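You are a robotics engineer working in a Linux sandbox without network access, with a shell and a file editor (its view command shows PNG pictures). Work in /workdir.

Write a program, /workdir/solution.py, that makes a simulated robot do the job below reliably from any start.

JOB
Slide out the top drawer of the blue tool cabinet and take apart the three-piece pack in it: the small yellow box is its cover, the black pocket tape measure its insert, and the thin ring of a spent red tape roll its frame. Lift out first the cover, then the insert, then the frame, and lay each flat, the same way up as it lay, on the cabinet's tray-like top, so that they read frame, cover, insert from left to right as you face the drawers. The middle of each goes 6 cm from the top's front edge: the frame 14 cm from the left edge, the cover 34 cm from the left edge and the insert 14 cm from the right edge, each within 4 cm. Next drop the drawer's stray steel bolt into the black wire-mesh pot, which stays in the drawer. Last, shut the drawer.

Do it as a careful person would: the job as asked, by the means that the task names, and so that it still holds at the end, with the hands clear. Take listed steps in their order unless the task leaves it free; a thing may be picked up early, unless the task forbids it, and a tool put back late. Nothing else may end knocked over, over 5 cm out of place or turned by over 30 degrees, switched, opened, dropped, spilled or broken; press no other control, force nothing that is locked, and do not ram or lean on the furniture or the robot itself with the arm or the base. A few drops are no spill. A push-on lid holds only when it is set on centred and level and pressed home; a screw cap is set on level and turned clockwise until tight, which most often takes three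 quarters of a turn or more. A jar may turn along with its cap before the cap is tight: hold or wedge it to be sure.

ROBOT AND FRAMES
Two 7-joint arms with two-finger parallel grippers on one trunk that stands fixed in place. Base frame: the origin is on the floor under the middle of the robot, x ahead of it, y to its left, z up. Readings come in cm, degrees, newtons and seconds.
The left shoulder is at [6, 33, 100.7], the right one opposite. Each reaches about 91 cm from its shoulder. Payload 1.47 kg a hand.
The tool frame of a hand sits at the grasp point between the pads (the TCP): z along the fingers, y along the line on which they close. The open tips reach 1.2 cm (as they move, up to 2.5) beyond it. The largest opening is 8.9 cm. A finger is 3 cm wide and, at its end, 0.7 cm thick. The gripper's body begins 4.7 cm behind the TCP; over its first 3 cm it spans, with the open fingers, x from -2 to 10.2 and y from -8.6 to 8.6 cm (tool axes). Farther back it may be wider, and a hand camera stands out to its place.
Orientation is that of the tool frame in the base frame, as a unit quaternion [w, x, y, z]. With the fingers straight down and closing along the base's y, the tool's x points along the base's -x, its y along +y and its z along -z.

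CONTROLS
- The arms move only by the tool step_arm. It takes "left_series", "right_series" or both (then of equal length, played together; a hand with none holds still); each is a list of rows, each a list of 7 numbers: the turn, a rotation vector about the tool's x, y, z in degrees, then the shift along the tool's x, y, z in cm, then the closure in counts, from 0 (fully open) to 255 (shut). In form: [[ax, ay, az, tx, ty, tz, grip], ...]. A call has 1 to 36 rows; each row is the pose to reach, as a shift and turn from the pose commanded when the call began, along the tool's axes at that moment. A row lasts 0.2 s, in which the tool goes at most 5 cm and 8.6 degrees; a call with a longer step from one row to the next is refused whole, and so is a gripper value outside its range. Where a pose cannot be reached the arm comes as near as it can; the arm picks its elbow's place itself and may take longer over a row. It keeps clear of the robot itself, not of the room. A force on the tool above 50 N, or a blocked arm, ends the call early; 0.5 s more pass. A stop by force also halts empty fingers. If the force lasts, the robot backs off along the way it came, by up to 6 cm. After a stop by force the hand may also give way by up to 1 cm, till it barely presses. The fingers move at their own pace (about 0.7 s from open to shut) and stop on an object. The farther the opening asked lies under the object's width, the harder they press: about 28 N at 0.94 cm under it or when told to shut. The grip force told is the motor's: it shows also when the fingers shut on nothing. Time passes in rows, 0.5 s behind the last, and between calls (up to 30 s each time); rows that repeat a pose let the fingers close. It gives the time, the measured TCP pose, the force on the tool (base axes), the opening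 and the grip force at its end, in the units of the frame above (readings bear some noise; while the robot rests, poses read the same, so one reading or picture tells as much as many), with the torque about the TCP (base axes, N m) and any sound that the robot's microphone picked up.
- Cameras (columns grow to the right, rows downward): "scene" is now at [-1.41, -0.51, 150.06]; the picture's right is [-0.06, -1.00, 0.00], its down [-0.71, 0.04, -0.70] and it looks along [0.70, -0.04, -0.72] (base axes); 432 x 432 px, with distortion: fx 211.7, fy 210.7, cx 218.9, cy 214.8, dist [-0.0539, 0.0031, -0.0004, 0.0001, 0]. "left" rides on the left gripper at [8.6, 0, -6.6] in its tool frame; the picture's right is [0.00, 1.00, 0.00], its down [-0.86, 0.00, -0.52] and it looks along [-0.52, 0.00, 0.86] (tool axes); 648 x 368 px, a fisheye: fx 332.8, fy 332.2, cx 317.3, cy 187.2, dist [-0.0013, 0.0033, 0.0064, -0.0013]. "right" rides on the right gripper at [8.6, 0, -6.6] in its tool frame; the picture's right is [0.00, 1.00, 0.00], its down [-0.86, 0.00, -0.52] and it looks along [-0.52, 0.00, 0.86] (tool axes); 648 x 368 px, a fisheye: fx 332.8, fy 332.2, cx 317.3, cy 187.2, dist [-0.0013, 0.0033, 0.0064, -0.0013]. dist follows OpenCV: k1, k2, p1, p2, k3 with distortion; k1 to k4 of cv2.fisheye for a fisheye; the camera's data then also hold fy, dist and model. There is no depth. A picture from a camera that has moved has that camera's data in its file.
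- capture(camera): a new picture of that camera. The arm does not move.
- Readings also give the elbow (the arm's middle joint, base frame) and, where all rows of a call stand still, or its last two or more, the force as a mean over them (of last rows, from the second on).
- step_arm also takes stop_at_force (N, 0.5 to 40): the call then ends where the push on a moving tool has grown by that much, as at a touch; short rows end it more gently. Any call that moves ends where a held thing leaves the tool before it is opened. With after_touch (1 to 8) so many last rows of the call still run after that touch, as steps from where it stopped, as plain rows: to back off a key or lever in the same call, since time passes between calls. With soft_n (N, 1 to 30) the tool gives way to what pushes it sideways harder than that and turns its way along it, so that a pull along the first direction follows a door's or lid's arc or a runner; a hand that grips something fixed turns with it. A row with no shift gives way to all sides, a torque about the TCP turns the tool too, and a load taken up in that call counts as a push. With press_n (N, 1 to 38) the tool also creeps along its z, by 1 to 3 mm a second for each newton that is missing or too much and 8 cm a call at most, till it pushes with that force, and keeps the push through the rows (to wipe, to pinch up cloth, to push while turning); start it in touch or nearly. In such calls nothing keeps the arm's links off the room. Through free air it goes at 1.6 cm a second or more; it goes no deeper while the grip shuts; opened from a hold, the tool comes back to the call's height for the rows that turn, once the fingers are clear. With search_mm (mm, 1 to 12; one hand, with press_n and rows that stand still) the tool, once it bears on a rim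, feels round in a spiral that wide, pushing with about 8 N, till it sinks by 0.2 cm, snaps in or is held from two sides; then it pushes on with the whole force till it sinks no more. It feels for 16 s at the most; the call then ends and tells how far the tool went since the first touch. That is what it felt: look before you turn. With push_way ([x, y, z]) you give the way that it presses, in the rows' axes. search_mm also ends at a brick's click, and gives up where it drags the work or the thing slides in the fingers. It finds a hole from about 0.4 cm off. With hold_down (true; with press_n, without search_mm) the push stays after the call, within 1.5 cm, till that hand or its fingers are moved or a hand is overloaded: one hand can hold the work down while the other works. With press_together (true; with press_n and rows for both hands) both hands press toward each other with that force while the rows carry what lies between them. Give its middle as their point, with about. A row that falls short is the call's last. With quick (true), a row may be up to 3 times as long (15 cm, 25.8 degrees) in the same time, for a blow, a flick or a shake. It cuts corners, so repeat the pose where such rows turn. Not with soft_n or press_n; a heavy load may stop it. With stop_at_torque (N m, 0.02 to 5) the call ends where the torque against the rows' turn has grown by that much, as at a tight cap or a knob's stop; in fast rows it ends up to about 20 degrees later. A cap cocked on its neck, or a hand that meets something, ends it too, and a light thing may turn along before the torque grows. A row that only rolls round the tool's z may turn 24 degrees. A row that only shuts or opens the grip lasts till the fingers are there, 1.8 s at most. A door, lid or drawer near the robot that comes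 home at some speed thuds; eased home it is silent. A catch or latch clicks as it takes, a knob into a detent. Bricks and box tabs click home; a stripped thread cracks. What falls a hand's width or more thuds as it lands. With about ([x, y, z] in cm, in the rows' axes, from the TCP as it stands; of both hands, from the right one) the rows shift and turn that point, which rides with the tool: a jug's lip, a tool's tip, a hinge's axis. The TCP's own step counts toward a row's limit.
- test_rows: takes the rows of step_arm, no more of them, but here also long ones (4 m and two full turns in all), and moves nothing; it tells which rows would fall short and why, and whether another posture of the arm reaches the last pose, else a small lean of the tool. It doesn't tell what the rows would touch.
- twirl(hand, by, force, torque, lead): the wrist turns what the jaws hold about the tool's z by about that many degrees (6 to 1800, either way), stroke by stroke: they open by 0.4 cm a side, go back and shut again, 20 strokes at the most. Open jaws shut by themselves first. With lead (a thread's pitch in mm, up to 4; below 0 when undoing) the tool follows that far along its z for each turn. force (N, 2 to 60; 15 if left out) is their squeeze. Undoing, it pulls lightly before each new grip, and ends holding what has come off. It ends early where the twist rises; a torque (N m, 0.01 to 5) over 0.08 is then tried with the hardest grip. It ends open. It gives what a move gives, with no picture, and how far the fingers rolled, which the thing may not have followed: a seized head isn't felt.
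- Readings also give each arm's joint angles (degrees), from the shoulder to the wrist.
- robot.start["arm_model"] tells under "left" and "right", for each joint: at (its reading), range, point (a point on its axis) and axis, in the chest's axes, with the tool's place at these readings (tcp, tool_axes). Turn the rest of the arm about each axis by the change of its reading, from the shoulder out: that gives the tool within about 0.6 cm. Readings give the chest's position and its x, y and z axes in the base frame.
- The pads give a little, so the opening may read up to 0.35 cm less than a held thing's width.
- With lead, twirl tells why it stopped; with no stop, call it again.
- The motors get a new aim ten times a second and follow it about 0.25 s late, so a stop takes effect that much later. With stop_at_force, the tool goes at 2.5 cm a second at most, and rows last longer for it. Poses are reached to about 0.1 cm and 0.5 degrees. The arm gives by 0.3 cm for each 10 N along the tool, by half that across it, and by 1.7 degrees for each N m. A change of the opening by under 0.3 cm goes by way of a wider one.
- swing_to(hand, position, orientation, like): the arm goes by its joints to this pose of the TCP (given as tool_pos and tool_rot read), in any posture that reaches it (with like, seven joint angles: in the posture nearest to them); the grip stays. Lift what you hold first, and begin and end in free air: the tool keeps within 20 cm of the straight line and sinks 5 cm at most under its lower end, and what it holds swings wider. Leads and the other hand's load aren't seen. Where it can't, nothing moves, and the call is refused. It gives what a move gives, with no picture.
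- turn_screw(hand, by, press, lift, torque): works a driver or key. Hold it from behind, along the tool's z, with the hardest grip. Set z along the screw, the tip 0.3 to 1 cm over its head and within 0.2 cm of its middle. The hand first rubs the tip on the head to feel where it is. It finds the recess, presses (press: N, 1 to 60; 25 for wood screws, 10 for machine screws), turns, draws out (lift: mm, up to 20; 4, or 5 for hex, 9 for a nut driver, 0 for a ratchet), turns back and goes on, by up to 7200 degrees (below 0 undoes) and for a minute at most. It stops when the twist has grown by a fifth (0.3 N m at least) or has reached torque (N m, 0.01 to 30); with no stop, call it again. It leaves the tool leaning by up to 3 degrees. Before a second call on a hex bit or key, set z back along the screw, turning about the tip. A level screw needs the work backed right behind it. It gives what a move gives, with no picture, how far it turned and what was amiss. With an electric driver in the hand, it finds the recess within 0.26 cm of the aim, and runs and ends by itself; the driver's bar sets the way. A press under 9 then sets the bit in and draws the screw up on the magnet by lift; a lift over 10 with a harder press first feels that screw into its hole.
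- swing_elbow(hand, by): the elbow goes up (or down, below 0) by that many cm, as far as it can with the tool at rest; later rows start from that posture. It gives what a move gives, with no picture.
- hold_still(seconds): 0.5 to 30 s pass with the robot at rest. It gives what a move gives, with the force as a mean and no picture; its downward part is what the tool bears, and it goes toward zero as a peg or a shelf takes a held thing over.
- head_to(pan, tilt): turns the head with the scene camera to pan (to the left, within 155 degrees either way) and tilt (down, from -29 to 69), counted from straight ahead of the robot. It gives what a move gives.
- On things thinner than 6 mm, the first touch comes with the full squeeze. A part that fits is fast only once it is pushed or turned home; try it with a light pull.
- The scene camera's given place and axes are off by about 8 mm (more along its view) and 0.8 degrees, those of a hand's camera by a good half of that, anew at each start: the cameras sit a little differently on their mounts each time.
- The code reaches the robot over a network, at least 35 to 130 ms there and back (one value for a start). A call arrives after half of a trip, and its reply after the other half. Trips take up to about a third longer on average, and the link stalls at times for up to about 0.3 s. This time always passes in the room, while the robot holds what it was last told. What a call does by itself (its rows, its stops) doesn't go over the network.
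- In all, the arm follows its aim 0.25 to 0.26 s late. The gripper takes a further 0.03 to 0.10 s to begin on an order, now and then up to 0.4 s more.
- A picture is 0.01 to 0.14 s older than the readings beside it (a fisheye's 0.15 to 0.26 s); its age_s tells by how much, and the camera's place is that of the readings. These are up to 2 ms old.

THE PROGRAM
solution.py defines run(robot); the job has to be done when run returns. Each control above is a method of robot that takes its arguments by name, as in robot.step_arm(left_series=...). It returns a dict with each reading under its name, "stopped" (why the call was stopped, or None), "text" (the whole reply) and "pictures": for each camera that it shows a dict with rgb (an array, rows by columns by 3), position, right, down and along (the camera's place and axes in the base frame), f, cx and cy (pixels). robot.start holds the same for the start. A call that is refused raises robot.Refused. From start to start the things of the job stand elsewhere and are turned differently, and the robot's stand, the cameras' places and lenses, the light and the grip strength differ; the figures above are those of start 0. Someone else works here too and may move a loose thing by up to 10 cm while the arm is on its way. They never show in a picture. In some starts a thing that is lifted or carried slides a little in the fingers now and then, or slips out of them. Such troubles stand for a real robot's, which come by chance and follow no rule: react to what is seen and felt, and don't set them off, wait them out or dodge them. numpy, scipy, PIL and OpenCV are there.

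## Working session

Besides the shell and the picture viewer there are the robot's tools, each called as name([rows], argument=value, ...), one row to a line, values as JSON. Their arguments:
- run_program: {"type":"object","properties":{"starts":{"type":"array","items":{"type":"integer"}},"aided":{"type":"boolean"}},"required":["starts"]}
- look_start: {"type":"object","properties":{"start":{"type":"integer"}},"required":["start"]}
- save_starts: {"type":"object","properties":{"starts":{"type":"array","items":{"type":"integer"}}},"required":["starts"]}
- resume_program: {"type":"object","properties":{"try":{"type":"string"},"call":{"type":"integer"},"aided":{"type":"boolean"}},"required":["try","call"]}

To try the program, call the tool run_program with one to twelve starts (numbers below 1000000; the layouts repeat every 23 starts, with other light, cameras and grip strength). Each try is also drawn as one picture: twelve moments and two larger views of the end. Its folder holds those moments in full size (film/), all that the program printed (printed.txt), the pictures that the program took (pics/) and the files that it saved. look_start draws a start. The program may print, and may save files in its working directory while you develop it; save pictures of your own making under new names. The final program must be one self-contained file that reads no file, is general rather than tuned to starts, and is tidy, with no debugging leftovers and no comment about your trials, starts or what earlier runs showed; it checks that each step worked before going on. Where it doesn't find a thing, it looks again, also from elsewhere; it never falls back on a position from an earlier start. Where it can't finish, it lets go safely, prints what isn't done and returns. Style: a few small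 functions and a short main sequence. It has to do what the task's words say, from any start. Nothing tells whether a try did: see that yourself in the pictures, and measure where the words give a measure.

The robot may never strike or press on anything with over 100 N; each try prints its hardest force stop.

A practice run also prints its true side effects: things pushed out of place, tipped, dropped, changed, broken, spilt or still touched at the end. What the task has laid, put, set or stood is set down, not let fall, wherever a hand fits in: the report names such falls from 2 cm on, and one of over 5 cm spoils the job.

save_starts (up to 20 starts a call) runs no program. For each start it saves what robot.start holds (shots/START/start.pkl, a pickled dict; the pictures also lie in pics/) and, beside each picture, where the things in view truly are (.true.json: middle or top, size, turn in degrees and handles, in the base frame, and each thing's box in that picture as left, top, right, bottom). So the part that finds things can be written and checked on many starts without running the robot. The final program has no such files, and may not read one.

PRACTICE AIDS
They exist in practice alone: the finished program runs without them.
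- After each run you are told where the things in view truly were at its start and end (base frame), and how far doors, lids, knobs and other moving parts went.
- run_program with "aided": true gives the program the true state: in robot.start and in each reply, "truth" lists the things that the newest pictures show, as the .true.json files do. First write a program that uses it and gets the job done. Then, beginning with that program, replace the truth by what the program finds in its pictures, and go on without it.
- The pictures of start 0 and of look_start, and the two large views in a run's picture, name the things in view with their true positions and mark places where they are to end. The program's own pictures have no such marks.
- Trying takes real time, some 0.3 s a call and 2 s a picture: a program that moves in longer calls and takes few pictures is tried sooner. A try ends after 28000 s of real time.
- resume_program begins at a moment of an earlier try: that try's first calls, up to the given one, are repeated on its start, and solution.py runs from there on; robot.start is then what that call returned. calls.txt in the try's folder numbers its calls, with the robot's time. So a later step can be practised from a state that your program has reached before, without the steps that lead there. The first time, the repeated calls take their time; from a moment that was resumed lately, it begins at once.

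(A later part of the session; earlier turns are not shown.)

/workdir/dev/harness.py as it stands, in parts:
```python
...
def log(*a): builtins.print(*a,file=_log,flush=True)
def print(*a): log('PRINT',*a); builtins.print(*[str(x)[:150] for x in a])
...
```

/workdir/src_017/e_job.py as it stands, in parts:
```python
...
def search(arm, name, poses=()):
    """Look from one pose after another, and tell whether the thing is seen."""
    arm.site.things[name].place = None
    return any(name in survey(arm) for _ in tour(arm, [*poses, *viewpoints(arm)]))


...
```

run_program(starts=[75,90,76,84,74,87,88,81,86,82,89,91], aided=true)

```text
start 75: the program ran to its end; ended at 389 s after 167 calls; force stops 0; side effects: none; picture: runs/019_start75/film.png
truly, at the start (base frame, cm): top tool cabinet drawer middle [86.2, 0.0, 85.2], slid to 0.0 (shut 0.0, open 37.5); tool cabinet top top [96.8, 0.0, 96.0], turned -90.0 degrees
truly, at the end (base frame, cm): top tool cabinet drawer middle [86.2, 0.0, 85.2], slid to -0.0 (shut 0.0, open 37.5); washer box middle [80.8, 0.3, 97.5], turned -180.0 degrees; tool cabinet top top [96.8, 0.0, 96.0], turned -90.0 degrees; pocket tape measure middle [79.8, -19.8, 97.3], turned 180.0 degrees; spent tape roll middle [81.4, 20.5, 97.0], turned -172.0 degrees; pen pot middle [100.2, 3.6, 86.8], turned 113.0 degrees; marker pen middle [87.9, 20.0, 82.8], turned 180.0 degrees; second tool cabinet drawer middle [86.2, 0.0, 72.6], slid to 0.0 (shut 0.0, open 37.5)
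truly, parts that move: top tool cabinet drawer slides from 0 (shut) to 375 (open) mm: 0 at the start, 0 to 375 on the way, -0 at the end; second tool cabinet drawer slides from 0 (shut) to 375 (open) mm: 0 at the start, 0 to 0 on the way, 0 at the end; third tool cabinet drawer slides from 0 (shut) to 375 (open) mm: 0 at the start, 0 to 0 on the way, 0 at the end; fourth tool cabinet drawer slides from 0 (shut) to 375 (open) mm: 0 at the start, 0 to 0 on the way, 0 at the end
Setback: the bolt had to be shifted into the open first
The job is done.

start 90: the program ran to its end; ended at 427 s after 194 calls; force stops 0; side effects: none; picture: runs/019_start90/film.png
truly, at the start (base frame, cm): top tool cabinet drawer middle [86.2, 0.0, 85.2], slid to 0.0 (shut 0.0, open 37.5); tool cabinet top top [96.8, 0.0, 96.0], turned -90.0 degrees
truly, at the end (base frame, cm): top tool cabinet drawer middle [86.2, 0.0, 85.2], slid to -0.0 (shut 0.0, open 37.5); washer box middle [80.8, 0.3, 97.5], turned 179.0 degrees; tool cabinet top top [96.8, 0.0, 96.0], turned -90.0 degrees; pocket tape measure middle [79.7, -19.9, 97.3], turned -180.0 degrees; spent tape roll middle [81.1, 20.5, 97.0], turned -174.0 degrees; bolt middle [108.7, -10.3, 82.9], turned 51.0 degrees; pen pot middle [108.3, -10.3, 86.8], turned -139.0 degrees; marker pen middle [87.9, 20.0, 82.8], turned 180.0 degrees; second tool cabinet drawer middle [86.2, 0.0, 72.6], slid to 0.0 (shut 0.0, open 37.5)
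truly, parts that move: top tool cabinet drawer slides from 0 (shut) to 375 (open) mm: 0 at the start, 0 to 375 on the way, -0 at the end; second tool cabinet drawer slides from 0 (shut) to 375 (open) mm: 0 at the start, 0 to 0 on the way, 0 at the end; third tool cabinet drawer slides from 0 (shut) to 375 (open) mm: 0 at the start, 0 to 0 on the way, 0 at the end
Setback: the bolt had to be shifted into the open first
Setback: the bolt had to be shifted into the open first
The job is done.

start 76: the program ran to its end; ended at 363 s after 159 calls; force stops 0; side effects: none; picture: runs/019_start76/film.png
truly, at the start (base frame, cm): top tool cabinet drawer middle [81.2, 0.0, 85.2], slid to 0.0 (shut 0.0, open 37.5); tool cabinet top top [91.8, 0.0, 96.0], turned -90.0 degrees
truly, at the end (base frame, cm): top tool cabinet drawer middle [81.2, 0.0, 85.2], slid to -0.0 (shut 0.0, open 37.5); washer box middle [76.1, -0.2, 97.5], turned -165.0 degrees; tool cabinet top top [91.8, 0.0, 96.0], turned -90.0 degrees; pocket tape measure middle [74.2, -20.2, 97.3], turned -180.0 degrees; spent tape roll middle [75.8, 20.0, 97.0], turned -174.0 degrees; bolt middle [93.7, -25.3, 82.9], turned -145.0 degrees; pen pot middle [94.5, -25.5, 86.8], turned 19.0 degrees; marker pen middle [82.9, 20.0, 82.8], turned 180.0 degrees; second tool cabinet drawer middle [81.2, 0.0, 72.6], slid to 0.0 (shut 0.0, open 37.5)
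truly, parts that move: top tool cabinet drawer slides from 0 (shut) to 375 (open) mm: 0 at the start, 0 to 375 on the way, -0 at the end; second tool cabinet drawer slides from 0 (shut) to 375 (open) mm: 0 at the start, 0 to 0 on the way, 0 at the end; third tool cabinet drawer slides from 0 (shut) to 375 (open) mm: 0 at the start, 0 to 0 on the way, 0 at the end
Setback: the bolt had to be shifted into the open first
The job is done.

start 84: the program ran to its end; ended at 375 s after 164 calls; force stops 0; side effects: none; picture: runs/019_start84/film.png
truly, at the start (base frame, cm): top tool cabinet drawer middle [81.2, 5.0, 85.2], slid to 0.0 (shut 0.0, open 37.5); tool cabinet top top [91.8, 5.0, 96.0], turned -90.0 degrees
truly, at the end (base frame, cm): top tool cabinet drawer middle [81.2, 5.0, 85.2], slid to -0.0 (shut 0.0, open 37.5); washer box middle [76.2, 5.8, 97.5], turned 180.0 degrees; tool cabinet top top [91.8, 5.0, 96.0], turned -90.0 degrees; pocket tape measure middle [74.7, -14.1, 97.3], turned 180.0 degrees; spent tape roll middle [76.4, 25.6, 97.0], turned 175.0 degrees; bolt middle [91.7, -13.2, 85.1], turned -77.0 degrees; pen pot middle [91.2, -11.2, 86.8], turned -8.0 degrees; second tool cabinet drawer middle [81.2, 5.0, 72.6], slid to 0.0 (shut 0.0, open 37.5); marker pen middle [82.9, 25.0, 82.8], turned 180.0 degrees
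truly, parts that move: top tool cabinet drawer slides from 0 (shut) to 375 (open) mm: 0 at the start, 0 to 375 on the way, -0 at the end; second tool cabinet drawer slides from 0 (shut) to 375 (open) mm: 0 at the start, 0 to 0 on the way, 0 at the end; third tool cabinet drawer slides from 0 (shut) to 375 (open) mm: 0 at the start, 0 to 0 on the way, 0 at the end
Setback: the bolt had to be shifted into the open first
The job is done.

start 74: the program ran to its end; ended at 371 s after 175 calls; force stops 0; side effects: none; picture: runs/019_start74/film.png
truly, at the start (base frame, cm): top tool cabinet drawer middle [57.4, -57.4, 85.2], slid to 0.0 (shut 0.0, open 37.5); tool cabinet top top [64.9, -64.9, 96.0], turned -135.0 degrees
truly, at the end (base frame, cm): top tool cabinet drawer middle [57.4, -57.4, 85.2], slid to -0.0 (shut 0.0, open 37.5); washer box middle [54.4, -53.2, 97.5], turned 134.0 degrees; tool cabinet top top [64.9, -64.9, 96.0], turned -135.0 degrees; pocket tape measure middle [39.2, -66.4, 97.3], turned 134.0 degrees; spent tape roll middle [69.4, -38.2, 97.0], turned 134.0 degrees; second tool cabinet drawer middle [57.4, -57.4, 72.6], slid to 0.0 (shut 0.0, open 37.5)
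truly, parts that move: top tool cabinet drawer slides from 0 (shut) to 375 (open) mm: 0 at the start, 0 to 292.5 on the way, -0 at the end; second tool cabinet drawer slides from 0 (shut) to 375 (open) mm: 0 at the start, 0 to 0 on the way, 0 at the end; third tool cabinet drawer slides from 0 (shut) to 375 (open) mm: 0 at the start, 0 to 0 on the way, 0 at the end; fourth tool cabinet drawer slides from 0 (shut) to 375 (open) mm: 0 at the start, 0 to 0 on the way, 0 at the end
Setback: the right hand did not get through: stopped in row 11 (right hand): the held thing left the tool; the commanded pose is now the measured one
Setback: the bolt had to be shifted into the open first
The job is done.

start 87: the program ran to its end; ended at 328 s after 152 calls; force stops 0; side effects: none; picture: runs/019_start87/film.png
truly, at the start (base frame, cm): top tool cabinet drawer middle [64.5, -57.4, 85.2], slid to 0.0 (shut 0.0, open 37.5); tool cabinet top top [72.0, -64.9, 96.0], turned -135.0 degrees
truly, at the end (base frame, cm): top tool cabinet drawer middle [64.5, -57.4, 85.2], slid to -0.0 (shut 0.0, open 37.5); washer box middle [60.9, -53.9, 97.5], turned 135.0 degrees; tool cabinet top top [72.0, -64.9, 96.0], turned -135.0 degrees; pocket tape measure middle [46.1, -67.1, 97.3], turned 135.0 degrees; spent tape roll middle [74.8, -39.7, 97.0], turned 133.0 degrees; second tool cabinet drawer middle [64.5, -57.4, 72.6], slid to 0.0 (shut 0.0, open 37.5)
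truly, parts that move: top tool cabinet drawer slides from 0 (shut) to 375 (open) mm: 0 at the start, 0 to 347.9 on the way, -0 at the end; second tool cabinet drawer slides from 0 (shut) to 375 (open) mm: 0 at the start, 0 to 0 on the way, 0 at the end; third tool cabinet drawer slides from 0 (shut) to 375 (open) mm: 0 at the start, 0 to 0 on the way, 0 at the end
Setback: the bolt had to be shifted into the open first
The job is done.

start 88: the program ran to its end; ended at 284 s after 129 calls; force stops 0; side effects: none; picture: runs/019_start88/film.png
truly, at the start (base frame, cm): top tool cabinet drawer middle [60.9, -60.9, 85.2], slid to 0.0 (shut 0.0, open 37.5); tool cabinet top top [68.4, -68.4, 96.0], turned -135.0 degrees
truly, at the end (base frame, cm): top tool cabinet drawer middle [60.9, -60.9, 85.2], slid to -0.0 (shut 0.0, open 37.5); washer box middle [57.6, -57.1, 97.5], turned 134.0 degrees; tool cabinet top top [68.4, -68.4, 96.0], turned -135.0 degrees; pocket tape measure middle [42.4, -70.1, 97.3], turned 134.0 degrees; spent tape roll middle [71.8, -43.3, 97.0], turned 116.0 degrees; second tool cabinet drawer middle [60.9, -60.9, 72.6], slid to 0.0 (shut 0.0, open 37.5)
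truly, parts that move: top tool cabinet drawer slides from 0 (shut) to 375 (open) mm: 0 at the start, 0 to 341 on the way, -0 at the end; second tool cabinet drawer slides from 0 (shut) to 375 (open) mm: 0 at the start, 0 to 0 on the way, 0 at the end; third tool cabinet drawer slides from 0 (shut) to 375 (open) mm: 0 at the start, 0 to 0 on the way, 0 at the end; fourth tool cabinet drawer slides from 0 (shut) to 375 (open) mm: 0 at the start, 0 to 0 on the way, 0 at the end
The job is done.

start 81: the program ran to its end; ended at 324 s after 145 calls; force stops 0; side effects: none; picture: runs/019_start81/film.png
truly, at the start (base frame, cm): top tool cabinet drawer middle [76.2, 5.0, 85.2], slid to 0.0 (shut 0.0, open 37.5); tool cabinet top top [86.8, 5.0, 96.0], turned -90.0 degrees
truly, at the end (base frame, cm): top tool cabinet drawer middle [76.2, 5.0, 85.2], slid to -0.0 (shut 0.0, open 37.5); washer box middle [71.0, 5.5, 97.5], turned -180.0 degrees; tool cabinet top top [86.8, 5.0, 96.0], turned -90.0 degrees; pocket tape measure middle [69.7, -14.4, 97.3], turned 180.0 degrees; spent tape roll middle [71.1, 25.4, 97.0], turned 176.0 degrees; bolt middle [64.8, 1.5, 97.3], turned 4.0 degrees; pen pot middle [100.3, 1.6, 86.8], turned -54.0 degrees; second tool cabinet drawer middle [76.2, 5.0, 72.6], slid to 0.0 (shut 0.0, open 37.5); marker pen middle [77.9, 25.0, 82.8], turned 180.0 degrees
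truly, parts that move: top tool cabinet drawer slides from 0 (shut) to 375 (open) mm: 0 at the start, 0 to 375 on the way, -0 at the end; second tool cabinet drawer slides from 0 (shut) to 375 (open) mm: 0 at the start, 0 to 0 on the way, 0 at the end; third tool cabinet drawer slides from 0 (shut) to 375 (open) mm: 0 at the start, 0 to 0 on the way, 0 at the end
Setback: it found no way there; nothing moved
The job is done.

start 86: the program ran to its end; ended at 551 s after 326 calls; force stops 0; side effects: none; picture: runs/019_start86/film.png
truly, at the start (base frame, cm): top tool cabinet drawer middle [81.2, 5.0, 85.2], slid to 0.0 (shut 0.0, open 37.5); tool cabinet top top [91.8, 5.0, 96.0], turned -90.0 degrees
truly, at the end (base frame, cm): top tool cabinet drawer middle [43.7, 5.0, 85.2], slid to 37.5 (shut 0.0, open 37.5); washer box middle [76.8, 5.4, 97.5], turned 165.0 degrees; tool cabinet top top [91.8, 5.0, 96.0], turned -90.0 degrees; pocket tape measure middle [74.6, -14.5, 97.3], turned 180.0 degrees; spent tape roll middle [76.2, 25.2, 97.0], turned 177.0 degrees; bolt middle [69.7, 0.6, 97.6], turned -12.0 degrees; pen pot middle [68.9, -3.2, 86.8], turned 67.0 degrees; marker pen middle [45.4, 25.0, 82.8], turned 180.0 degrees
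truly, parts that move: top tool cabinet drawer slides from 0 (shut) to 375 (open) mm: 0 at the start, 0 to 375 on the way, 375 at the end; second tool cabinet drawer slides from 0 (shut) to 375 (open) mm: 0 at the start, 0 to 0 on the way, 0 at the end; third tool cabinet drawer slides from 0 (shut) to 375 (open) mm: 0 at the start, 0 to 0 on the way, 0 at the end
Setback: the bolt had to be shifted into the open first
Setback: the bolt is not in the pot
Setback: the bolt is not to be seen
Setback: the bolt is not to be seen
Setback: the bolt is not to be seen
Setback: the bolt is not to be seen
Setback: the bolt is not to be seen
Setback: the bolt is not to be seen
Not done: drop the bolt into the pot; check on the insert; check on the cover; check on the frame; shut the drawer

start 82: the program ran to its end; ended at 420 s after 201 calls; force stops 0; side effects: none; picture: runs/019_start82/film.png
truly, at the start (base frame, cm): top tool cabinet drawer middle [81.2, 0.0, 85.2], slid to 0.0 (shut 0.0, open 37.5); tool cabinet top top [91.8, 0.0, 96.0], turned -90.0 degrees
truly, at the end (base frame, cm): top tool cabinet drawer middle [81.2, 0.0, 85.2], slid to -0.0 (shut 0.0, open 37.5); washer box middle [75.7, 0.9, 97.5], turned -179.0 degrees; tool cabinet top top [91.8, 0.0, 96.0], turned -90.0 degrees; pocket tape measure middle [74.8, -19.2, 97.3], turned -179.0 degrees; spent tape roll middle [75.5, 20.9, 97.0], turned -178.0 degrees; bolt middle [104.4, -10.7, 82.9], turned 19.0 degrees; pen pot middle [103.9, -9.5, 86.8], turned -17.0 degrees; marker pen middle [82.9, 20.0, 82.8], turned 180.0 degrees; second tool cabinet drawer middle [81.2, 0.0, 72.6], slid to 0.0 (shut 0.0, open 37.5)
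truly, parts that move: top tool cabinet drawer slides from 0 (shut) to 375 (open) mm: 0 at the start, 0 to 375 on the way, -0 at the end; second tool cabinet drawer slides from 0 (shut) to 375 (open) mm: 0 at the start, 0 to 0 on the way, 0 at the end; third tool cabinet drawer slides from 0 (shut) to 375 (open) mm: 0 at the start, 0 to 0 on the way, 0 at the end; fourth tool cabinet drawer slides from 0 (shut) to 375 (open) mm: 0 at the start, 0 to 0 on the way, 0 at the end
Setback: the left hand did not get through: stopped in row 15 (left hand): the held thing left the tool; the commanded pose is now the measured one
Setback: the left hand did not get through: stopped in row 13 (left hand): the held thing left the tool; the commanded pose is now the measured one
Setback: the left hand did not get through: stopped in row 1 (left hand): the held thing left the tool; the commanded pose is now the measured one
The job is done.

start 89: the program ran to its end; ended at 343 s after 154 calls; force stops 0; side effects: none; picture: runs/019_start89/film.png
truly, at the start (base frame, cm): top tool cabinet drawer middle [76.2, 5.0, 85.2], slid to 0.0 (shut 0.0, open 37.5); tool cabinet top top [86.8, 5.0, 96.0], turned -90.0 degrees
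truly, at the end (base frame, cm): top tool cabinet drawer middle [76.2, 5.0, 85.2], slid to -0.0 (shut 0.0, open 37.5); washer box middle [71.2, 5.6, 97.5], turned 180.0 degrees; tool cabinet top top [86.8, 5.0, 96.0], turned -90.0 degrees; pocket tape measure middle [70.0, -14.4, 97.3], turned -179.0 degrees; spent tape roll middle [71.0, 25.6, 97.0], turned -177.0 degrees; bolt middle [92.4, 0.3, 83.1], turned 145.0 degrees; pen pot middle [93.5, 1.3, 86.8], turned 61.0 degrees; second tool cabinet drawer middle [76.2, 5.0, 72.6], slid to 0.0 (shut 0.0, open 37.5); marker pen middle [77.9, 25.0, 82.8], turned -180.0 degrees
truly, parts that move: top tool cabinet drawer slides from 0 (shut) to 375 (open) mm: 0 at the start, 0 to 375 on the way, -0 at the end; second tool cabinet drawer slides from 0 (shut) to 375 (open) mm: 0 at the start, 0 to 0 on the way, 0 at the end; third tool cabinet drawer slides from 0 (shut) to 375 (open) mm: 0 at the start, 0 to 0 on the way, 0 at the end
Setback: the left hand did not get through: stopped in row 9 (left hand): the held thing left the tool; the commanded pose is now the measured one
The job is done.

start 91: the program ran to its end; ended at 363 s after 169 calls; force stops 0; side effects: none; picture: runs/019_start91/film.png
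truly, at the start (base frame, cm): top tool cabinet drawer middle [81.2, 0.0, 85.2], slid to 0.0 (shut 0.0, open 37.5); tool cabinet top top [91.8, 0.0, 96.0], turned -90.0 degrees
truly, at the end (base frame, cm): top tool cabinet drawer middle [81.2, 0.0, 85.2], slid to -0.0 (shut 0.0, open 37.5); washer box middle [75.9, 0.8, 97.5], turned 180.0 degrees; tool cabinet top top [91.8, 0.0, 96.0], turned -90.0 degrees; pocket tape measure middle [74.7, -19.2, 97.3], turned -180.0 degrees; spent tape roll middle [76.2, 20.9, 97.0], turned -174.0 degrees; bolt middle [104.7, -13.4, 83.1], turned -121.0 degrees; pen pot middle [103.5, -12.5, 86.8], turned 47.0 degrees; marker pen middle [82.9, 20.0, 82.8], turned 180.0 degrees; second tool cabinet drawer middle [81.2, 0.0, 72.6], slid to 0.0 (shut 0.0, open 37.5)
truly, parts that move: top tool cabinet drawer slides from 0 (shut) to 375 (open) mm: 0 at the start, 0 to 375 on the way, -0 at the end; second tool cabinet drawer slides from 0 (shut) to 375 (open) mm: 0 at the start, 0 to 0 on the way, 0 at the end; third tool cabinet drawer slides from 0 (shut) to 375 (open) mm: 0 at the start, 0 to 0 on the way, 0 at the end
Setback: the bolt had to be shifted into the open first
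The job is done.
```

```bash
cd /workdir; cat dev/lg.sh; grep -n "bolt" runs/019_start81/log.txt | tail -30; echo; tail -75 runs/019_start81/log.txt | cut -c1-260
```

```text
#!/bin/sh
# lg.sh run pattern before after
grep -m${5:-1} -B${3:-8} -A${4:-2} "$2" /workdir/runs/$1/log.txt | grep -v "see marker" | sed 's/  */ /g; s/top\[[^]]*\]//; s/mar\[[^]]*\]//; s/; the commanded pose.*//; s/(1 is at the shoulder)//; s/err \[[^]]*\] F/F/' | cut -c1-${W:-190}
30:   see bolt [-22.25 -24.2   81.9   45.8 ] 0.74 err [-0.13 -0.08  0.   -2.04]
58:   see bolt [-21.95 -23.85  81.9   47.2 ] 0.75 err [ 0.17  0.27  0.   -0.64]
84:   see bolt [-22.25 -24.25  81.9   45.8 ] 0.75 err [-0.13 -0.13  0.   -2.04]
115:   see bolt [-21.9 -23.8  81.9 228.6] 0.67 err [0.22 0.32 0.   0.76]
120:   see bolt [-22.1  -24.15  81.9   47.2 ] 0.64 err [ 0.02 -0.03  0.   -0.64]
136:   see bolt [-17.85  -3.75  81.9  181.4 ] 0.7 err [ -8.79  -0.19 -19.7    2.56]
169:   see bolt None 0.36 err 

   see frame None 0.23 err 
   see pot [-1.15 -3.65 81.9   0.  ] 0.69 err [0.01 0.23 0.   0.  ]
93 t206.9 move right [-26.3 -24.3 105.5  -0.   28.    0. ] err [-0.14 -0.15 -0.07 -0.03 -0.12 -0.03] F [-0.1, -0.3, 0.1] gap 8.88 J [ 15 -48  13 150  -3  52  27]  
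94 VIEW 12 D 38.05 D37.5 cov[7.0,-0.0,96.0,-179.2,0.0] top[-0.2,-0.5,-0.2] ins[5.7,-19.9,96.0,179.8,0.0] fra[7.2,19.9,96.0,175.8,0.0] bol[-22.1,-24.1,81.9,-132.2,0.0] pot[-1.2,-3.9,81.9,-54.2,0.0]
   see marker [-21.7  20.2  81.9  -4.2] 0.64 err 
   see pot None 0.3 err 
   see bolt [-21.9 -23.8  81.9 228.6] 0.67 err [0.22 0.32 0.   0.76]
   plan cost 6.0 room 1.34 open 4.3 [-21.9  -23.8   84.49  63.6    0.     0.  ] 0.2 s
97 t213.8 move right [-21.9 -23.8 103.5  63.6   0.    0. ] err [ 0.05  0.1   0.2  -0.   -0.02 -0.26] F [0.3, 0.2, -0.2] gap 8.88 J [ 32 -18  -9 123  -3  74 -39]  
98 t216.6 move right [-21.9 -23.8  92.5  63.6   0.    0. ] err [-0.11 -0.07 -0.07 -0.    0.12  0.19] F [0.3, 0.1, -0.1] gap 8.88 J [ 31 -13  -9 138  -2  55 -40]  
99 VIEW 13 D 38.05 D37.5 cov[7.0,-0.0,96.0,-179.2,0.0] top[-0.2,-0.5,-0.2] ins[5.7,-19.9,96.0,179.8,0.0] fra[7.2,19.9,96.0,175.8,0.0] bol[-22.1,-24.1,81.9,-132.2,0.0] pot[-1.2,-3.9,81.9,-54.2,0.0] mar[-23.5,19.6,81.9,179.8,0.0]
   see bolt [-22.1  -24.15  81.9   47.2 ] 0.64 err [ 0.02 -0.03  0.   -0.64]
   plan cost 16.0 room 1.81 open 4.3 [-22.02 -24.    84.71  62.2  -10.     0.  ] 0.3 s
103 t219.8 move right [-22.  -23.9 103.5  63.6   0.1   0.2] err [0.14 0.14 0.04 0.   0.   0.  ] F [-0.2, 0.5, -0.6] gap 8.88 J [ 31 -17  -8 123  -2  74 -40]  
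104 t221.5 move right [-21.4 -22.8 103.5  62.2 -10.    0. ] err [-0.05 -0.09  0.01  0.28  0.1  -0.15] F [0.3, -0.4, -0.6] gap 8.88 J [ 32  -9  -5 115  -7  83 -34]  
105 t224.3 move right [-21.4 -22.8  92.6  62.2 -10.    0. ] err [-0.1   0.02 -0.03 -0.18 -0.06  0.44] F [0.0, 0.4, 0.0] gap 4.26 J [ 31  -5  -5 128  -7  65 -33]  
106 t228.0 move right [-21.8 -23.6  87.5  62.2 -10.    0. ] err [ 0.11 -0.08  0.04 -0.11  0.12  0.07] F [-0.1, 0.2, 0.5] gap 4.26 J [ 30  -2  -5 134  -7  56 -32] 4 
107 t231.7 move right [-22.  -24.   84.7  62.2 -10.    0. ] err [-0.1   0.03 -0.06  0.03 -0.15 -0.16] F [-1.4, -0.2, 0.7] gap 4.26 J [ 30   1  -5 136  -8  51 -32] 4 
108 t233.5 grip right 0.0 err  F [-0.6, -0.8, 0.6] gap 0.93 J [ 30   1  -5 136  -8  51 -32]  
109 t236.5 move right [-21.4 -22.8  92.6  62.2 -10.    0. ] err [ 0.09  0.02  0.    0.03 -0.15 -0.16] F [-0.3, 0.5, -0.7] gap 0.93 J [ 30  -4  -4 128  -7  65 -32]  
110 t238.8 move right [-21.3 -22.7 103.5  62.2 -10.2  -0.2] err [ 0.05 -0.   -0.1   0.    0.    0.  ] F [-0.2, 0.1, -0.4] gap 0.93 J [ 30  -9  -3 114  -6  83 -34]  
112 t244.3 move right [-10.   -3.7 105.5   0.   28.    0. ] err [-0.07  0.    0.15  0.03  0.13  0.19] F [-0.1, 0.0, 0.2] gap 0.93 J [ 35   6   7 103 -24  51  54]  
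113 VIEW 14 D 38.05 D37.5 cov[7.0,-0.0,96.0,-179.2,0.0] top[-0.2,-0.5,-0.2] ins[5.7,-19.9,96.0,179.8,0.0] fra[7.2,19.9,96.0,175.8,0.0] bol[-9.1,-3.6,101.6,178.8,38.0] pot[-1.2,-3.9,81.9,-54.2,0.0] mar[-23.5,19.6,81.9,179.8,0.0]
   see insert [  4.4  -18.85  96.   307.  ] 0.46 err [ -1.29   1.05   0.   -52.84]
   see frame None 0.23 err 
   see marker [-21.55  19.7   81.9    0.  ] 0.85 err [1.94 0.12 0.   0.16]
   see pot [-1.15 -3.7  81.9   0.  ] 0.72 err [0.01 0.18 0.   0.  ]
   see bolt [-17.85  -3.75  81.9  181.4 ] 0.7 err [ -8.79  -0.19 -19.7    2.56]
   plan cost 95.1 room 1.44 open 3.0 [ -1.59  -5.48 102.04  90.    60.     0.  ] 0.6 s
115 t253.2 move right [ -1.6  -5.5 103.5  90.   60.    0. ] err [-0.06 -0.01 -0.02 -0.4  -0.2   0.42] F [-0.2, 1.1, -1.4] gap 0.93 J [  10   23    5   92   65   64 -106]  
116 t255.0 move right [ -1.6  -5.5 102.   90.   60.    0. ] err [-0.07  0.    0.   -0.4  -0.2   0.42] F [0.0, 1.1, 0.4] gap 0.93 J [  10   24    6   93   65   63 -107] 4 
117 t256.6 grip right 3.0 err  F [0.8, 0.0, -0.6] gap 2.94 J [  10   24    6   93   66   63 -108]  
118 t257.9 move right [ -1.6  -5.5 103.5  90.2  60.2  -0.3] err [-0.02  0.02  0.04  0.02  0.04 -0.2 ] F [-0.3, -0.2, 0.5] gap 2.94 J [  10   23    6   93   65   64 -106]  
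120 t264.2 move right [-10.   -3.7 105.5  -0.   28.    0. ] err [ 0.09  0.04 -0.03  0.15  0.13  0.16] F [-0.4, 0.2, 0.1] gap 8.87 J [ 40   6   2 104 -24  51  53]  
121 VIEW 15 D 38.05 D37.5 cov[7.0,-0.0,96.0,179.8,0.0] top[-0.2,-0.5,-0.2] ins[5.7,-19.9,96.0,179.8,0.0] fra[7.2,19.9,96.0,175.8,0.0] bol[0.8,-4.0,96.0,3.8,167.0] pot[-1.2,-3.9,81.9,-54.2,0.0] mar[-23.5,19.6,81.9,179.8,0.0]
   see insert [  5.5 -18.8  96.  242.8] 0.46 err [-0.19  1.1   0.   62.96]
   see frame None 0.22 err 
   see pot [-1.15 -3.7  81.9   0.  ] 0.7 err [0.01 0.18 0.   0.  ]
123 t267.0 move right [-10.   -3.7 105.5  -0.   28.    0. ] err [ 0.04 -0.05  0.04  0.03 -0.23 -0.28] F [0.2, -0.6, -0.4] gap 8.87 J [ 40   6   2 103 -24  52  53]  
124 VIEW 16 D 38.05 D37.5 cov[7.0,-0.0,96.0,179.8,0.0] top[-0.2,-0.5,-0.2] ins[5.7,-19.9,96.0,179.8,0.0] fra[7.2,19.9,96.0,175.8,0.0] bol[0.8,-4.0,96.0,3.8,167.0] pot[-1.2,-3.9,81.9,-54.2,0.0] mar[-23.5,19.6,81.9,179.8,0.0]
   see top [ 1.6  -3.75 81.9   0.  ] 0.77 err 
126 t269.6 move right [-10.  -18.8 105.5  -0.   40.6   0. ] err [-0.   -0.07 -0.16  0.26 -0.26 -0.16] F [0.4, -0.5, 0.2] gap 8.87 J [ 31 -15  -5 133 -37  30  53]  
127 VIEW 17 D 38.05 D37.5 cov[7.0,-0.0,96.0,179.8,0.0] top[-0.2,-0.5,-0.2] ins[5.7,-19.9,96.0,179.8,0.0] fra[7.2,19.9,96.0,175.8,0.0] bol[0.8,-4.0,96.0,3.8,167.0] pot[-1.2,-3.9,81.9,-54.2,0.0]
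   see cover None 0.38 err 
   see insert [  6.15 -19.65  96.   181.4 ] 0.5 err [0.46 0.25 0.   1.56]
   see marker [-21.6  19.8  81.9  -1.4] 0.73 err 
   see pot [-1.1 -3.5 81.9  0. ] 0.51 err [0.06 0.38 0.   0.  ]
128 t274.2 swing right [-36.1 -49.4 128.   -0.2  20.    0. ] err [-0.03 -0.07  0.03  0.12  0.17 -0.02] F [0.5, -0.7, 0.2] gap 8.87 J [-47 -43   2 104  16 104 -39]  
129 t277.1 swing left [-22.   0. 120.   0.  50.   0.] err [-0.07 -0.06 -0.01  0.25  0.16 -0.07] F [0.4, 0.1, -0.2] gap 8.87 J [ 37 -29  12 124 -38  54  64]  
131 t279.8 move left [-10.   -0.  105.5  -0.   44.3   0. ] err [ 0.08  0.08 -0.11 -0.61  0.08  0.18] F [0.1, -0.9, 0.0] gap 8.87 J [ 29  -7   6 126 -47  32  69]  
132 VIEW 18 D 38.05 D37.5 cov[7.0,-0.0,96.0,179.8,0.0] top[-0.2,-0.5,-0.2] ins[5.7,-19.9,96.0,179.8,0.0] fra[7.2,19.9,96.0,175.8,0.0] bol[0.8,-4.0,96.0,3.8,167.0] pot[-1.2,-3.9,81.9,-54.2,0.0] mar[-23.5,19.6,81.9,179.8,0.0]
   see cover [ 5.7 -0.1 96.   0. ] 0.63 err [-1.35 -0.1   0.    0.16]
   see insert [  5.35 -19.05  96.   244.2 ] 0.45 err [-0.34  0.85  0.   64.36]
   see frame [ 7.2  19.55 96.    0.  ] 0.41 err [-0.01 -0.35  0.    0.  ]
   see pot [-1.2  -3.95 81.9   0.  ] 0.71 err [-0.04 -0.07  0.    0.  ]
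134 t283.8 move left [-10.   19.5 105.5  -0.   44.6   0. ] err [-0.24 -0.15  0.16 -0.13 -0.15  0.24] F [-0.4, -0.1, 0.1] gap 8.87 J [ 26 -25 -16 144 -40  20  42]  
135 VIEW 19 D 38.05 D37.5 cov[7.0,-0.0,96.0,179.8,0.0] top[-0.2,-0.5,-0.2] ins[5.7,-19.9,96.0,179.8,0.0] fra[7.2,19.9,96.0,175.8,0.0] bol[0.8,-4.0,96.0,3.8,167.0] pot[-1.2,-3.9,81.9,-54.2,0.0] mar[-23.5,19.6,81.9,179.8,0.0]
   see cover None 0.43 err 
   see frame [ 7.1 19.8 96.   0. ] 0.45 err [-0.11 -0.1   0.    0.  ]
   see pot None 0.38 err 
   see bolt None 0.36 err 
REFUSED swing_to it found no way there; nothing moved
136 t283.8 swing left [-35.8  38.6 128.   -0.2  20.    0. ] err [ 25.61 -19.21 -22.34   0.03  24.41   0.24] F [-0.4, -0.1, 0.1] gap 8.87 J [ 26 -25 -16 144 -40  20  42]  
PRINT Setback: it found no way there; nothing moved
137 t288.1 swing left [-35.8  38.6 128.   -0.2  20.    0. ] err [-0.01 -0.03  0.02 -0.04  0.04  0.24] F [0.4, -0.6, -0.5] gap 8.87 J [-47 -43   2 104  16 104 -39]  
138 t291.0 swing right [-22.   0. 120.   0.  50.   0.] err [-0.01  0.01 -0.06 -0.24  0.05  0.16] F [-0.4, -0.9, 0.1] gap 8.87 J [ 14 -15  41 108 -37  58  70]  
139 t294.4 move right [-44.9  -2.3 103.5   0.    0.    0. ] err [-0.14 -0.1   0.01  0.3  -0.23 -0.34] F [-0.2, 0.1, -1.6] gap 0.03 J [ 32 -22  32 124  12  76  59]  
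140 t296.6 move right [-44.9  -2.3  97.2   0.    0.    0. ] err [ 0.06  0.    0.   -0.39  0.23  0.  ] F [-0.7, 0.8, 1.3] gap 0.03 J [ 32 -21  35 133  13  65  59]  
141 t299.7 move right [-44.9  -2.3  93.2   0.    0.    0. ] err [ 0.15  0.05  0.06  0.18  0.23 -0.  ] F [0.7, -0.6, 0.3] gap 0.03 J [ 32 -18  36 137  12  57  60] 6 
142 t316.0 move right [-7.7 -2.3 93.2  0.  25.   0. ] err [-0.3   0.01 -0.38 -0.16 -0.76  0.  ] F [-4.9, -0.9, -1.2] gap 0.03 J [ 19  20  23 106 -35  42  63] 20 
  SOUND heard click
143 t319.2 move right [-4.2 -2.3 93.2  0.  25.   0. ] err [-1.73  0.05  0.07 -0.28 -0.29  0.03] F [-0.9, 0.1, -0.4] gap 0.03 J [ 19  22  22 102 -36  43  62] 10 stopped in row 13 (right hand): TOUCH
144 t321.2 move right [-8.9 -2.3 93.3 -0.3 24.7  0. ] err [-0.04  0.04 -0.1   0.59  0.47 -0.01] F [0.7, 0.6, -0.7] gap 0.03 J [ 20  18  23 108 -36  41  64]  
145 t323.6 move right [ -9.   -2.2 103.5   0.3  25.2   0. ] err [-0.05 -0.1   0.    0.    0.    0.  ] F [-0.1, 0.9, -0.3] gap 0.03 J [ 19  12  25  99 -27  54  55]  
PRINT The job is done.
```

```bash
cd /workdir; dev/lg.sh 019_start86 "not in the pot" 45 12; for s in 75 90 76 84 74 87 88 81 86 82 89 91; do echo $s; grep -h "open 3.0 \[" runs/019_start$s/log.txt | tail -1; grep -h "see pot \[" runs/019_start$s/log.txt | tail -1; done
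```

```text
 see frame None 0.19 err 
 see pot [-0.16 -8.65 81.9 0. ] 0.52 err [-0.17 0.01 0. 0. ]
 see bolt [-24.01 -16.1 81.9 277.2 ] 0.65 err [-0.14 0.22 0. 0.06]
117 t262.9 move right [-28. -16.1 105.5 -0. 28. 0. ] F [0.5, -0.3, -0.5] gap 8.82 J [ 1 -36 33 139 6 48 30] 
118 VIEW 15 D 38.01 D37.5 cov[7.9,-0.0,96.0,165.1,0.0]  ins[5.7,-19.9,96.0,-179.9,0.0] fra[7.2,19.8,96.0,177.1,0.0] bol[-23.9,-16.3,81.9,97.1,0.0] pot[0.0,-8.7,81.9,67.1,0.0] 
 see bolt [-23.96 -16.05 81.9 278.6 ] 0.71 err [-0.09 0.27 0. 1.46]
 plan cost 0.0 room 3.36 open 3.0 [-23.96 -16.05 84.5 -81.4 0. 0. ] 0.2 s
120 t270.4 move right [-24. -16.1 103.5 -81.4 0. 0. ] F [0.1, 0.6, 0.4] gap 8.82 J [-29 -10 55 111 8 74 105] 
121 t273.2 move right [-24. -16.1 92.5 -81.4 0. 0. ] F [0.3, 0.1, 0.2] gap 8.82 J [-28 -2 58 126 2 56 109] 
122 VIEW 16 D 38.01 D37.5 cov[7.9,-0.0,96.0,165.1,0.0]  ins[5.7,-19.9,96.0,-179.9,0.0] fra[7.2,19.8,96.0,177.1,0.0] bol[-23.9,-16.3,81.9,97.1,0.0] pot[0.0,-8.7,81.9,67.1,0.0] 
 see bolt [-23.91 -16.3 81.9 278.6 ] 0.73 err [-0.04 0.02 0. 1.46]
 plan cost 0.0 room 3.11 open 3.0 [-23.91 -16.3 84.5 -81.4 0. 0. ] 0.1 s
124 t275.1 move right [-23.9 -16.3 92.5 -81.4 0. 0. ] F [0.2, 0.4, 1.0] gap 3.01 J [-28 -2 58 126 2 56 110] 
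125 t278.8 move right [-23.9 -16.3 87.3 -81.4 0. 0. ] F [0.5, -0.1, 0.1] gap 3.01 J [-27 6 57 130 -6 47 116] 4 
126 t282.5 move right [-23.9 -16.3 84.5 -81.4 0. 0. ] F [0.7, -0.9, -0.8] gap 3.01 J [-27 12 57 131 -14 44 122] 4 
127 t284.1 grip right 0.0 err F [0.5, 0.0, -0.4] gap 0.94 J [-27 12 57 131 -14 44 122] 
128 t287.1 move right [-23.9 -16.3 92.5 -81.4 0. 0. ] F [0.6, 0.1, 0.6] gap 0.94 J [-30 -2 59 126 2 56 110] 
129 t289.5 move right [-23.9 -16.3 103.5 -81.4 0.2 0.1] F [1.1, -0.1, 0.1] gap 0.94 J [-31 -11 56 112 9 74 104] 
131 t295.3 move right [-10. -8.6 105.5 -0. 28. 0. ] F [0.5, -0.1, -0.3] gap 0.94 J [-26 17 67 101 -41 55 57] 
132 VIEW 17 D 38.01 D37.5 cov[7.9,-0.0,96.0,165.1,0.0]  ins[5.7,-19.9,96.0,-179.9,0.0] fra[7.2,19.8,96.0,177.1,0.0] bol[-9.2,-8.7,102.1,178.1,28.0] pot[0.0,-8.7,81.9,67.1,0.0] 
 see cover None 0.32 err 
 see insert [ 4.25 -19.15 96. 305.6 ] 0.48 err [ -1.48 0.8 0. -54.54]
 see frame None 0.21 err 
 see pot [-0.16 -8.65 81.9 0. ] 0.54 err [-0.17 0.01 0. 0. ]
 see bolt [-20.71 -7.7 81.9 0. ] 0.69 err [-11.52 0.98 -20.2 1.86]
 plan cost 129.3 room 1.44 open 3.0 [ -1.59 -10.16 102. 90. 60. 0. ] 0.5 s
134 t303.7 move right [ -1.6 -10.2 103.5 90. 60. 0. ] F [-0.1, -0.6, -0.8] gap 0.94 J [-38 79 96 82 -34 57 -56] 
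135 t305.5 move right [ -1.6 -10.2 102. 90. 60. 0. ] F [-0.3, -0.2, -0.7] gap 0.94 J [-39 81 95 84 -34 56 -57] 4 
136 t307.3 grip right 3.0 err F [0.0, -1.0, 0.6] gap 3.04 J [-39 81 95 84 -34 55 -57] 
137 t308.7 move right [ -1.6 -10.1 103.5 90.3 60.3 -0.5] F [0.0, -0.6, -0.2] gap 3.04 J [-39 80 97 83 -35 56 -56] 
139 t315.1 move right [-10. -8.6 105.5 -0. 28. 0. ] F [-1.2, 0.1, 0.5] gap 8.88 J [-26 18 68 100 -41 56 57] 
140 VIEW 18 D 38.01 D37.5 cov[7.9,-0.0,96.0,165.1,0.0]  ins[5.7,-19.9,96.0,-179.9,0.0] fra[7.2,19.8,96.0,177.1,0.0] bol[0.8,-4.9,96.1,-11.9,48.0] pot[0.0,-8.7,81.9,67.1,0.0] 
 see cover None 0.31 err 
 see insert [ 4.8 -18.95 96. 273. ] 0.47 err [ -0.93 1. 0. -87.14]
 see pot [-0.16 -8.6 81.9 0. ] 0.52 err [-0.17 0.06 0. 0. ]
 see bolt None 0.41 err 
142 t318.5 move right [-10. -8.6 105.5 -0. 28. 0. ] F [0.3, -0.7, 0.4] gap 8.88 J [-25 18 67 100 -42 56 58] 
143 VIEW 19 D 38.01 D37.5 cov[7.9,-0.0,96.0,165.1,0.0]  ins[5.7,-19.9,96.0,-179.9,0.0] fra[7.2,19.8,96.0,177.1,0.0] bol[0.8,-4.9,96.1,-11.9,48.0] pot[0.0,-8.7,81.9,67.1,0.0] 
145 t320.7 move right [-15. -8.6 105.5 -0. 38. 0. ] F [-0.5, -1.0, -0.6] gap 8.88 J [-36 -11 70 120 -19 35 50] 
146 VIEW 20 D 38.01 D37.5 cov[7.9,-0.0,96.0,165.1,0.0]  ins[5.7,-19.9,96.0,-179.9,0.0] fra[7.2,19.8,96.0,177.1,0.0] bol[0.8,-4.9,96.1,-11.9,48.0] pot[0.0,-8.7,81.9,67.1,0.0] 
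 see top None 0.42 err 
PRINT Setback: the bolt is not in the pot
148 t322.6 move right [-10. -8.6 105.5 -0. 28. 0. ] F [-0.2, 0.1, 0.4] gap 8.88 J [-27 19 70 100 -44 57 58] 
149 VIEW 21 D 38.01 D37.5 cov[7.9,-0.0,96.0,165.1,0.0]  ins[5.7,-19.9,96.0,-179.9,0.0] fra[7.2,19.8,96.0,177.1,0.0] bol[0.8,-4.9,96.1,-11.9,48.0] pot[0.0,-8.7,81.9,67.1,0.0] 
 see insert [ 5.3 -19.05 96. 245.6 ] 0.47 err [-0.43 0.9 0. 65.46]
 see pot [-0.11 -8.65 81.9 0. ] 0.52 err [-0.12 0.01 0. 0. ]
 see bolt None 0.42 err 
151 t326.0 move right [-10. -8.6 105.5 -0. 28. 0. ] F [0.1, -0.1, -0.4] gap 8.88 J [-27 19 70 100 -43 57 58] 
152 VIEW 22 D 38.01 D37.5 cov[7.9,-0.0,96.0,165.1,0.0]  ins[5.7,-19.9,96.0,-179.9,0.0] fra[7.2,19.8,96.0,177.1,0.0] bol[0.8,-4.9,96.1,-11.9,48.0] pot[0.0,-8.7,81.9,67.1,0.0] 
154 t328.1 move right [-15. -8.6 105.5 0. 38. 0. ] F [1.0, -0.3, 0.2] gap 8.88 J [-38 -13 72 120 -16 34 48] 
155 VIEW 23 D 38.01 D37.5 cov[7.9,-0.0,96.0,165.1,0.0]  ins[5.7,-19.9,96.0,-179.9,0.0] fra[7.2,19.8,96.0,177.1,0.0] bol[0.8,-4.9,96.1,-11.9,48.0] pot[0.0,-8.7,81.9,67.1,0.0] 
 see top None 0.43 err 
157 t330.3 move right [-10. -8.6 105.5 -0. 28. 0. ] F [-0.3, -0.1, -0.6] gap 8.88 J [-87 -17 114 102 1 46 31] 
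75
   plan cost 69.7 room 2.0 open 3.0 [-13.11   2.29  97.5   30.    60.     0.  ] 0.5 s
   see pot [-11.2   3.4  81.9   0. ] 0.64 err [0.17 0.07 0.   0.  ]
90
   plan cost 69.8 room 1.86 open 3.0 [ -5.13 -11.34  97.5   15.    60.     0.  ] 0.5 s
   see pot [ -3.17 -10.75  81.9    0.  ] 0.59 err [-0.16 -0.28  0.    0.  ]
76
   plan cost 68.2 room 2.0 open 3.0 [-11.59 -25.1   96.3   15.     0.     0.  ] 0.5 s
   see pot [-11.54 -25.6   81.9    0.  ] 0.5 err [-0.2  -0.32  0.    0.  ]
84
   plan cost 68.1 room 2.0 open 3.0 [-15.32 -16.75  96.3   30.     0.     0.  ] 0.5 s
   see pot [-15.27 -16.95  81.9    0.  ] 0.91 err [-0.05  0.14  0.    0.  ]
74
   plan cost 67.9 room 2.0 open 3.0 [ -7.86 -19.6   96.3   -0.     0.     0.  ] 0.4 s
   see pot [ -7.51 -19.5   81.9    0.  ] 0.43 err [-0.07  0.25  0.    0.  ]
87
   plan cost 68.0 room 2.0 open 3.0 [-12.41 -13.3   96.3   15.     0.     0.  ] 0.5 s
   see pot [-12.41 -13.4   81.9    0.  ] 0.45 err [ 0.05 -0.1   0.    0.  ]
88
   plan cost 91.3 room 1.65 open 3.0 [ -1.97 -10.21 102.    90.    60.     0.  ] 1.5 s
   see pot [-2.22 -8.95 81.9   0.  ] 0.72 err [-0.1  -0.13  0.    0.  ]
81
   plan cost 95.1 room 1.44 open 3.0 [ -1.59  -5.48 102.04  90.    60.     0.  ] 0.6 s
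   see pot [-1.2  -3.95 81.9   0.  ] 0.71 err [-0.04 -0.07  0.    0.  ]
86
   plan cost 129.3 room 1.44 open 3.0 [ -1.59 -10.16 102.    90.    60.     0.  ] 0.5 s
   see pot [ 0.19 -8.45 81.9   0.  ] 0.52 err [0.18 0.21 0.   0.  ]
82
   plan cost 63.0 room 1.97 open 3.0 [ -5.23 -10.31  97.54  15.    60.     0.  ] 0.4 s
   see pot [ -2.35 -10.2   81.9    0.  ] 0.56 err [-0.12 -0.09  0.    0.  ]
89
   plan cost 68.1 room 2.0 open 3.0 [-7.81 -4.   96.3  30.    0.    0.  ] 0.4 s
   see pot [-8.16 -4.3  81.9   0.  ] 0.49 err [-0.14 -0.    0.    0.  ]
91
   plan cost 69.8 room 1.71 open 3.0 [ -4.97 -13.59  97.5   15.    60.     0.  ] 0.6 s
   see pot [ -2.61 -13.15  81.9    0.  ] 0.67 err [0.19 0.15 0.   0.  ]
```

```bash
cd /workdir; cat > dev/drops.py <<'EOF'
import re,glob,sys,numpy as np
num=r'-?\d+\.?\d*'
def wrap(a,p=360): return (a+p/2)%p-p/2
for f in sorted(glob.glob(f'/workdir/runs/{sys.argv[1]}_start*/log.txt')):
    L=open(f).read().split('\n'); last=None; tr=None; pot=None; hv=None
    for i,l in enumerate(L):
        if 'VIEW' in l:
            m=re.search(r'bol\[([^]]*)\]',l); tr=eval('['+m[1]+']') if m else None
            m=re.search(r'pot\[([^]]*)\]',l); pot=eval('['+m[1]+']') if m else pot
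        if 'see bolt [' in l: last=([float(x) for x in re.findall(num,l.split(']')[0])],tr)
        if re.search(r'grip \w+ 0.0 .* gap (0.[89]|1.[0-9])',l) and last and last[1]:
            g=[float(x) for x in re.findall(num,re.search(r'\[([^]]*)\]',[k for k in L[:i] if ' move ' in k][-1])[1])]; hv=(last,g)
        if re.search(r'grip \w+ 3.0 ',l) and hv:
            d=[float(x) for x in re.findall(num,re.search(r'\[([^]]*)\]',[k for k in L[:i] if ' move ' in k][-1])[1])]
            nxt=[k for k in L[i:] if 'VIEW' in k and 'bol[' in k][:1]
            e=eval('['+re.search(r'bol\[([^]]*)\]',nxt[0])[1]+']') if nxt else None
            (seen,t),g=hv
            headx=np.cos(np.radians(t[3]+180-g[3]))
            print(f.split('/')[-2],'dirOK',abs(wrap(seen[3]-t[3]-180))<60,'head+x',headx>0,'gpitch',g[4],'drop',d,'pot',pot[:2],'end',e and e[:3],'IN' if e and np.hypot(e[0]-pot[0],e[1]-pot[1])<3.5 and e[2]<88 else '??')
EOF
python dev/drops.py '01[5-9]'
```

```text
017_start24 dirOK False head+x False gpitch 20.0 drop [-10.1, -12.9, 97.9, 105.0, -45.0, 0.0] pot [-9.8, -14.6] end [-10.2, -14.8, 81.4] IN
017_start25 dirOK True head+x False gpitch -40.0 drop [-3.8, 0.1, 96.5, 0.0, 45.0, 0.0] pot [-1.1, 0.1] end [-1.0, 0.1, 81.6] IN
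017_start27 dirOK False head+x False gpitch -40.0 drop [-7.2, -26.5, 97.5, 15.0, 45.0, 0.0] pot [-5.2, -26.0] end [-5.0, -24.9, 81.8] IN
017_start28 dirOK False head+x False gpitch 0.0 drop [-8.6, -19.0, 96.3, -0.0, 0.0, 0.0] pot [-8.4, -18.9] end [-8.4, -21.4, 82.1] IN
017_start30 dirOK True head+x False gpitch -20.0 drop [-14.0, -25.7, 97.4, 15.0, 60.0, 0.0] pot [-12.1, -25.4] end [-12.3, -26.5, 82.1] IN
017_start36 dirOK False head+x False gpitch -20.0 drop [-5.3, -10.1, 98.1, 15.0, 60.0, 0.0] pot [-3.4, -9.7] end [-4.1, -9.2, 82.1] IN
017_start42 dirOK True head+x True gpitch 0.0 drop [-4.3, -8.2, 97.5, -0.0, 60.0, 0.0] pot [-2.5, -8.1] end [-1.4, -8.5, 81.4] IN
018_start49 dirOK True head+x True gpitch 0.0 drop [-24.7, -21.3, 96.3, 30.0, 0.0, 0.0] pot [-24.5, -21.0] end [-23.5, -22.0, 82.0] IN
018_start53 dirOK True head+x False gpitch 0.0 drop [-11.8, -24.9, 96.3, 15.0, 0.0, 0.0] pot [-12.0, -25.0] end [-11.5, -24.9, 81.4] IN
018_start54 dirOK True head+x True gpitch -10.0 drop [-5.4, -25.9, 97.3, 15.0, 60.0, 0.0] pot [-3.7, -25.6] end [-3.3, -25.1, 81.8] IN
018_start55 dirOK True head+x True gpitch 0.0 drop [-6.7, -7.2, 97.2, 30.0, 60.0, 0.0] pot [-5.4, -6.3] end [-1.9, 12.1, 81.0] ??
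018_start55 dirOK True head+x True gpitch 40.0 drop [-13.0, 8.1, 85.5, 54.2, 40.0, -16.0] pot [-5.4, -6.3] end [-11.9, 8.3, 81.0] ??
018_start55 dirOK True head+x True gpitch 10.0 drop [-5.8, -6.7, 96.7, 30.0, 15.0, 0.0] pot [-5.4, -6.3] end [-5.3, -5.6, 82.3] IN
018_start57 dirOK True head+x True gpitch 0.0 drop [-6.7, -24.7, 96.3, 15.0, 0.0, 0.0] pot [-6.6, -24.6] end [-7.5, -25.1, 81.4] IN
018_start60 dirOK True head+x False gpitch 10.0 drop [-1.5, -3.1, 102.7, -90.0, -45.0, 0.0] pot [-0.9, -2.0] end [-2.4, -1.9, 81.6] IN
018_start61 dirOK True head+x True gpitch 0.0 drop [-15.6, -16.2, 96.3, 30.0, 0.0, 0.0] pot [-15.6, -16.0] end [-15.4, -17.2, 81.5] IN
018_start62 dirOK True head+x False gpitch -10.0 drop [-9.7, -20.1, 97.8, 15.0, 60.0, 0.0] pot [-7.8, -19.6] end [-6.8, -18.0, 81.4] IN
018_start68 dirOK True head+x True gpitch 0.0 drop [-5.1, -12.9, 97.2, 15.0, 60.0, 0.0] pot [-3.5, -12.3] end [-3.4, -11.4, 81.3] IN
019_start74 dirOK True head+x False gpitch 0.0 drop [-7.9, -19.6, 96.3, -0.0, 0.0, 0.0] pot [-7.8, -19.8] end [-6.9, -19.6, 82.3] IN
019_start75 dirOK True head+x False gpitch 0.0 drop [-13.1, 2.3, 97.5, 30.0, 60.0, 0.0] pot [-11.9, 2.9] end [-11.1, 2.1, 81.2] IN
019_start76 dirOK True head+x True gpitch 0.0 drop [-11.6, -25.1, 96.3, 15.0, 0.0, 0.0] pot [-11.4, -25.1] end [-12.1, -25.1, 81.4] IN
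019_start81 dirOK True head+x True gpitch -10.0 drop [-1.6, -5.5, 102.0, 90.0, 60.0, 0.0] pot [-1.2, -3.9] end [0.8, -4.0, 96.0] ??
019_start82 dirOK True head+x False gpitch -10.0 drop [-5.2, -10.3, 97.5, 15.0, 60.0, 0.0] pot [-3.2, -10.1] end [-1.7, -11.4, 81.2] IN
019_start84 dirOK True head+x True gpitch 0.0 drop [-15.3, -16.8, 96.3, 30.0, 0.0, 0.0] pot [-15.3, -16.9] end [-14.7, -19.1, 82.0] IN
019_start86 dirOK True head+x True gpitch 0.0 drop [-1.6, -10.2, 102.0, 90.0, 60.0, 0.0] pot [0.0, -8.7] end [0.8, -4.9, 96.1] ??
019_start87 dirOK True head+x True gpitch 0.0 drop [-12.4, -13.3, 96.3, 15.0, 0.0, 0.0] pot [-12.5, -13.3] end [-14.2, -13.3, 82.2] IN
019_start88 dirOK True head+x True gpitch 0.0 drop [-2.0, -10.2, 102.0, 90.0, 60.0, 0.0] pot [-1.9, -8.6] end [-0.9, -9.7, 81.2] IN
019_start89 dirOK True head+x True gpitch 0.0 drop [-7.8, -4.0, 96.3, 30.0, 0.0, 0.0] pot [-7.9, -4.2] end [-9.1, -5.3, 81.8] IN
019_start90 dirOK True head+x True gpitch 0.0 drop [-5.1, -11.3, 97.5, 15.0, 60.0, 0.0] pot [-3.5, -10.9] end [-2.6, -10.5, 81.4] IN
019_start91 dirOK True head+x True gpitch 0.0 drop [-5.0, -13.6, 97.5, 15.0, 60.0, 0.0] pot [-3.4, -13.4] end [-1.6, -14.2, 81.8] IN
```

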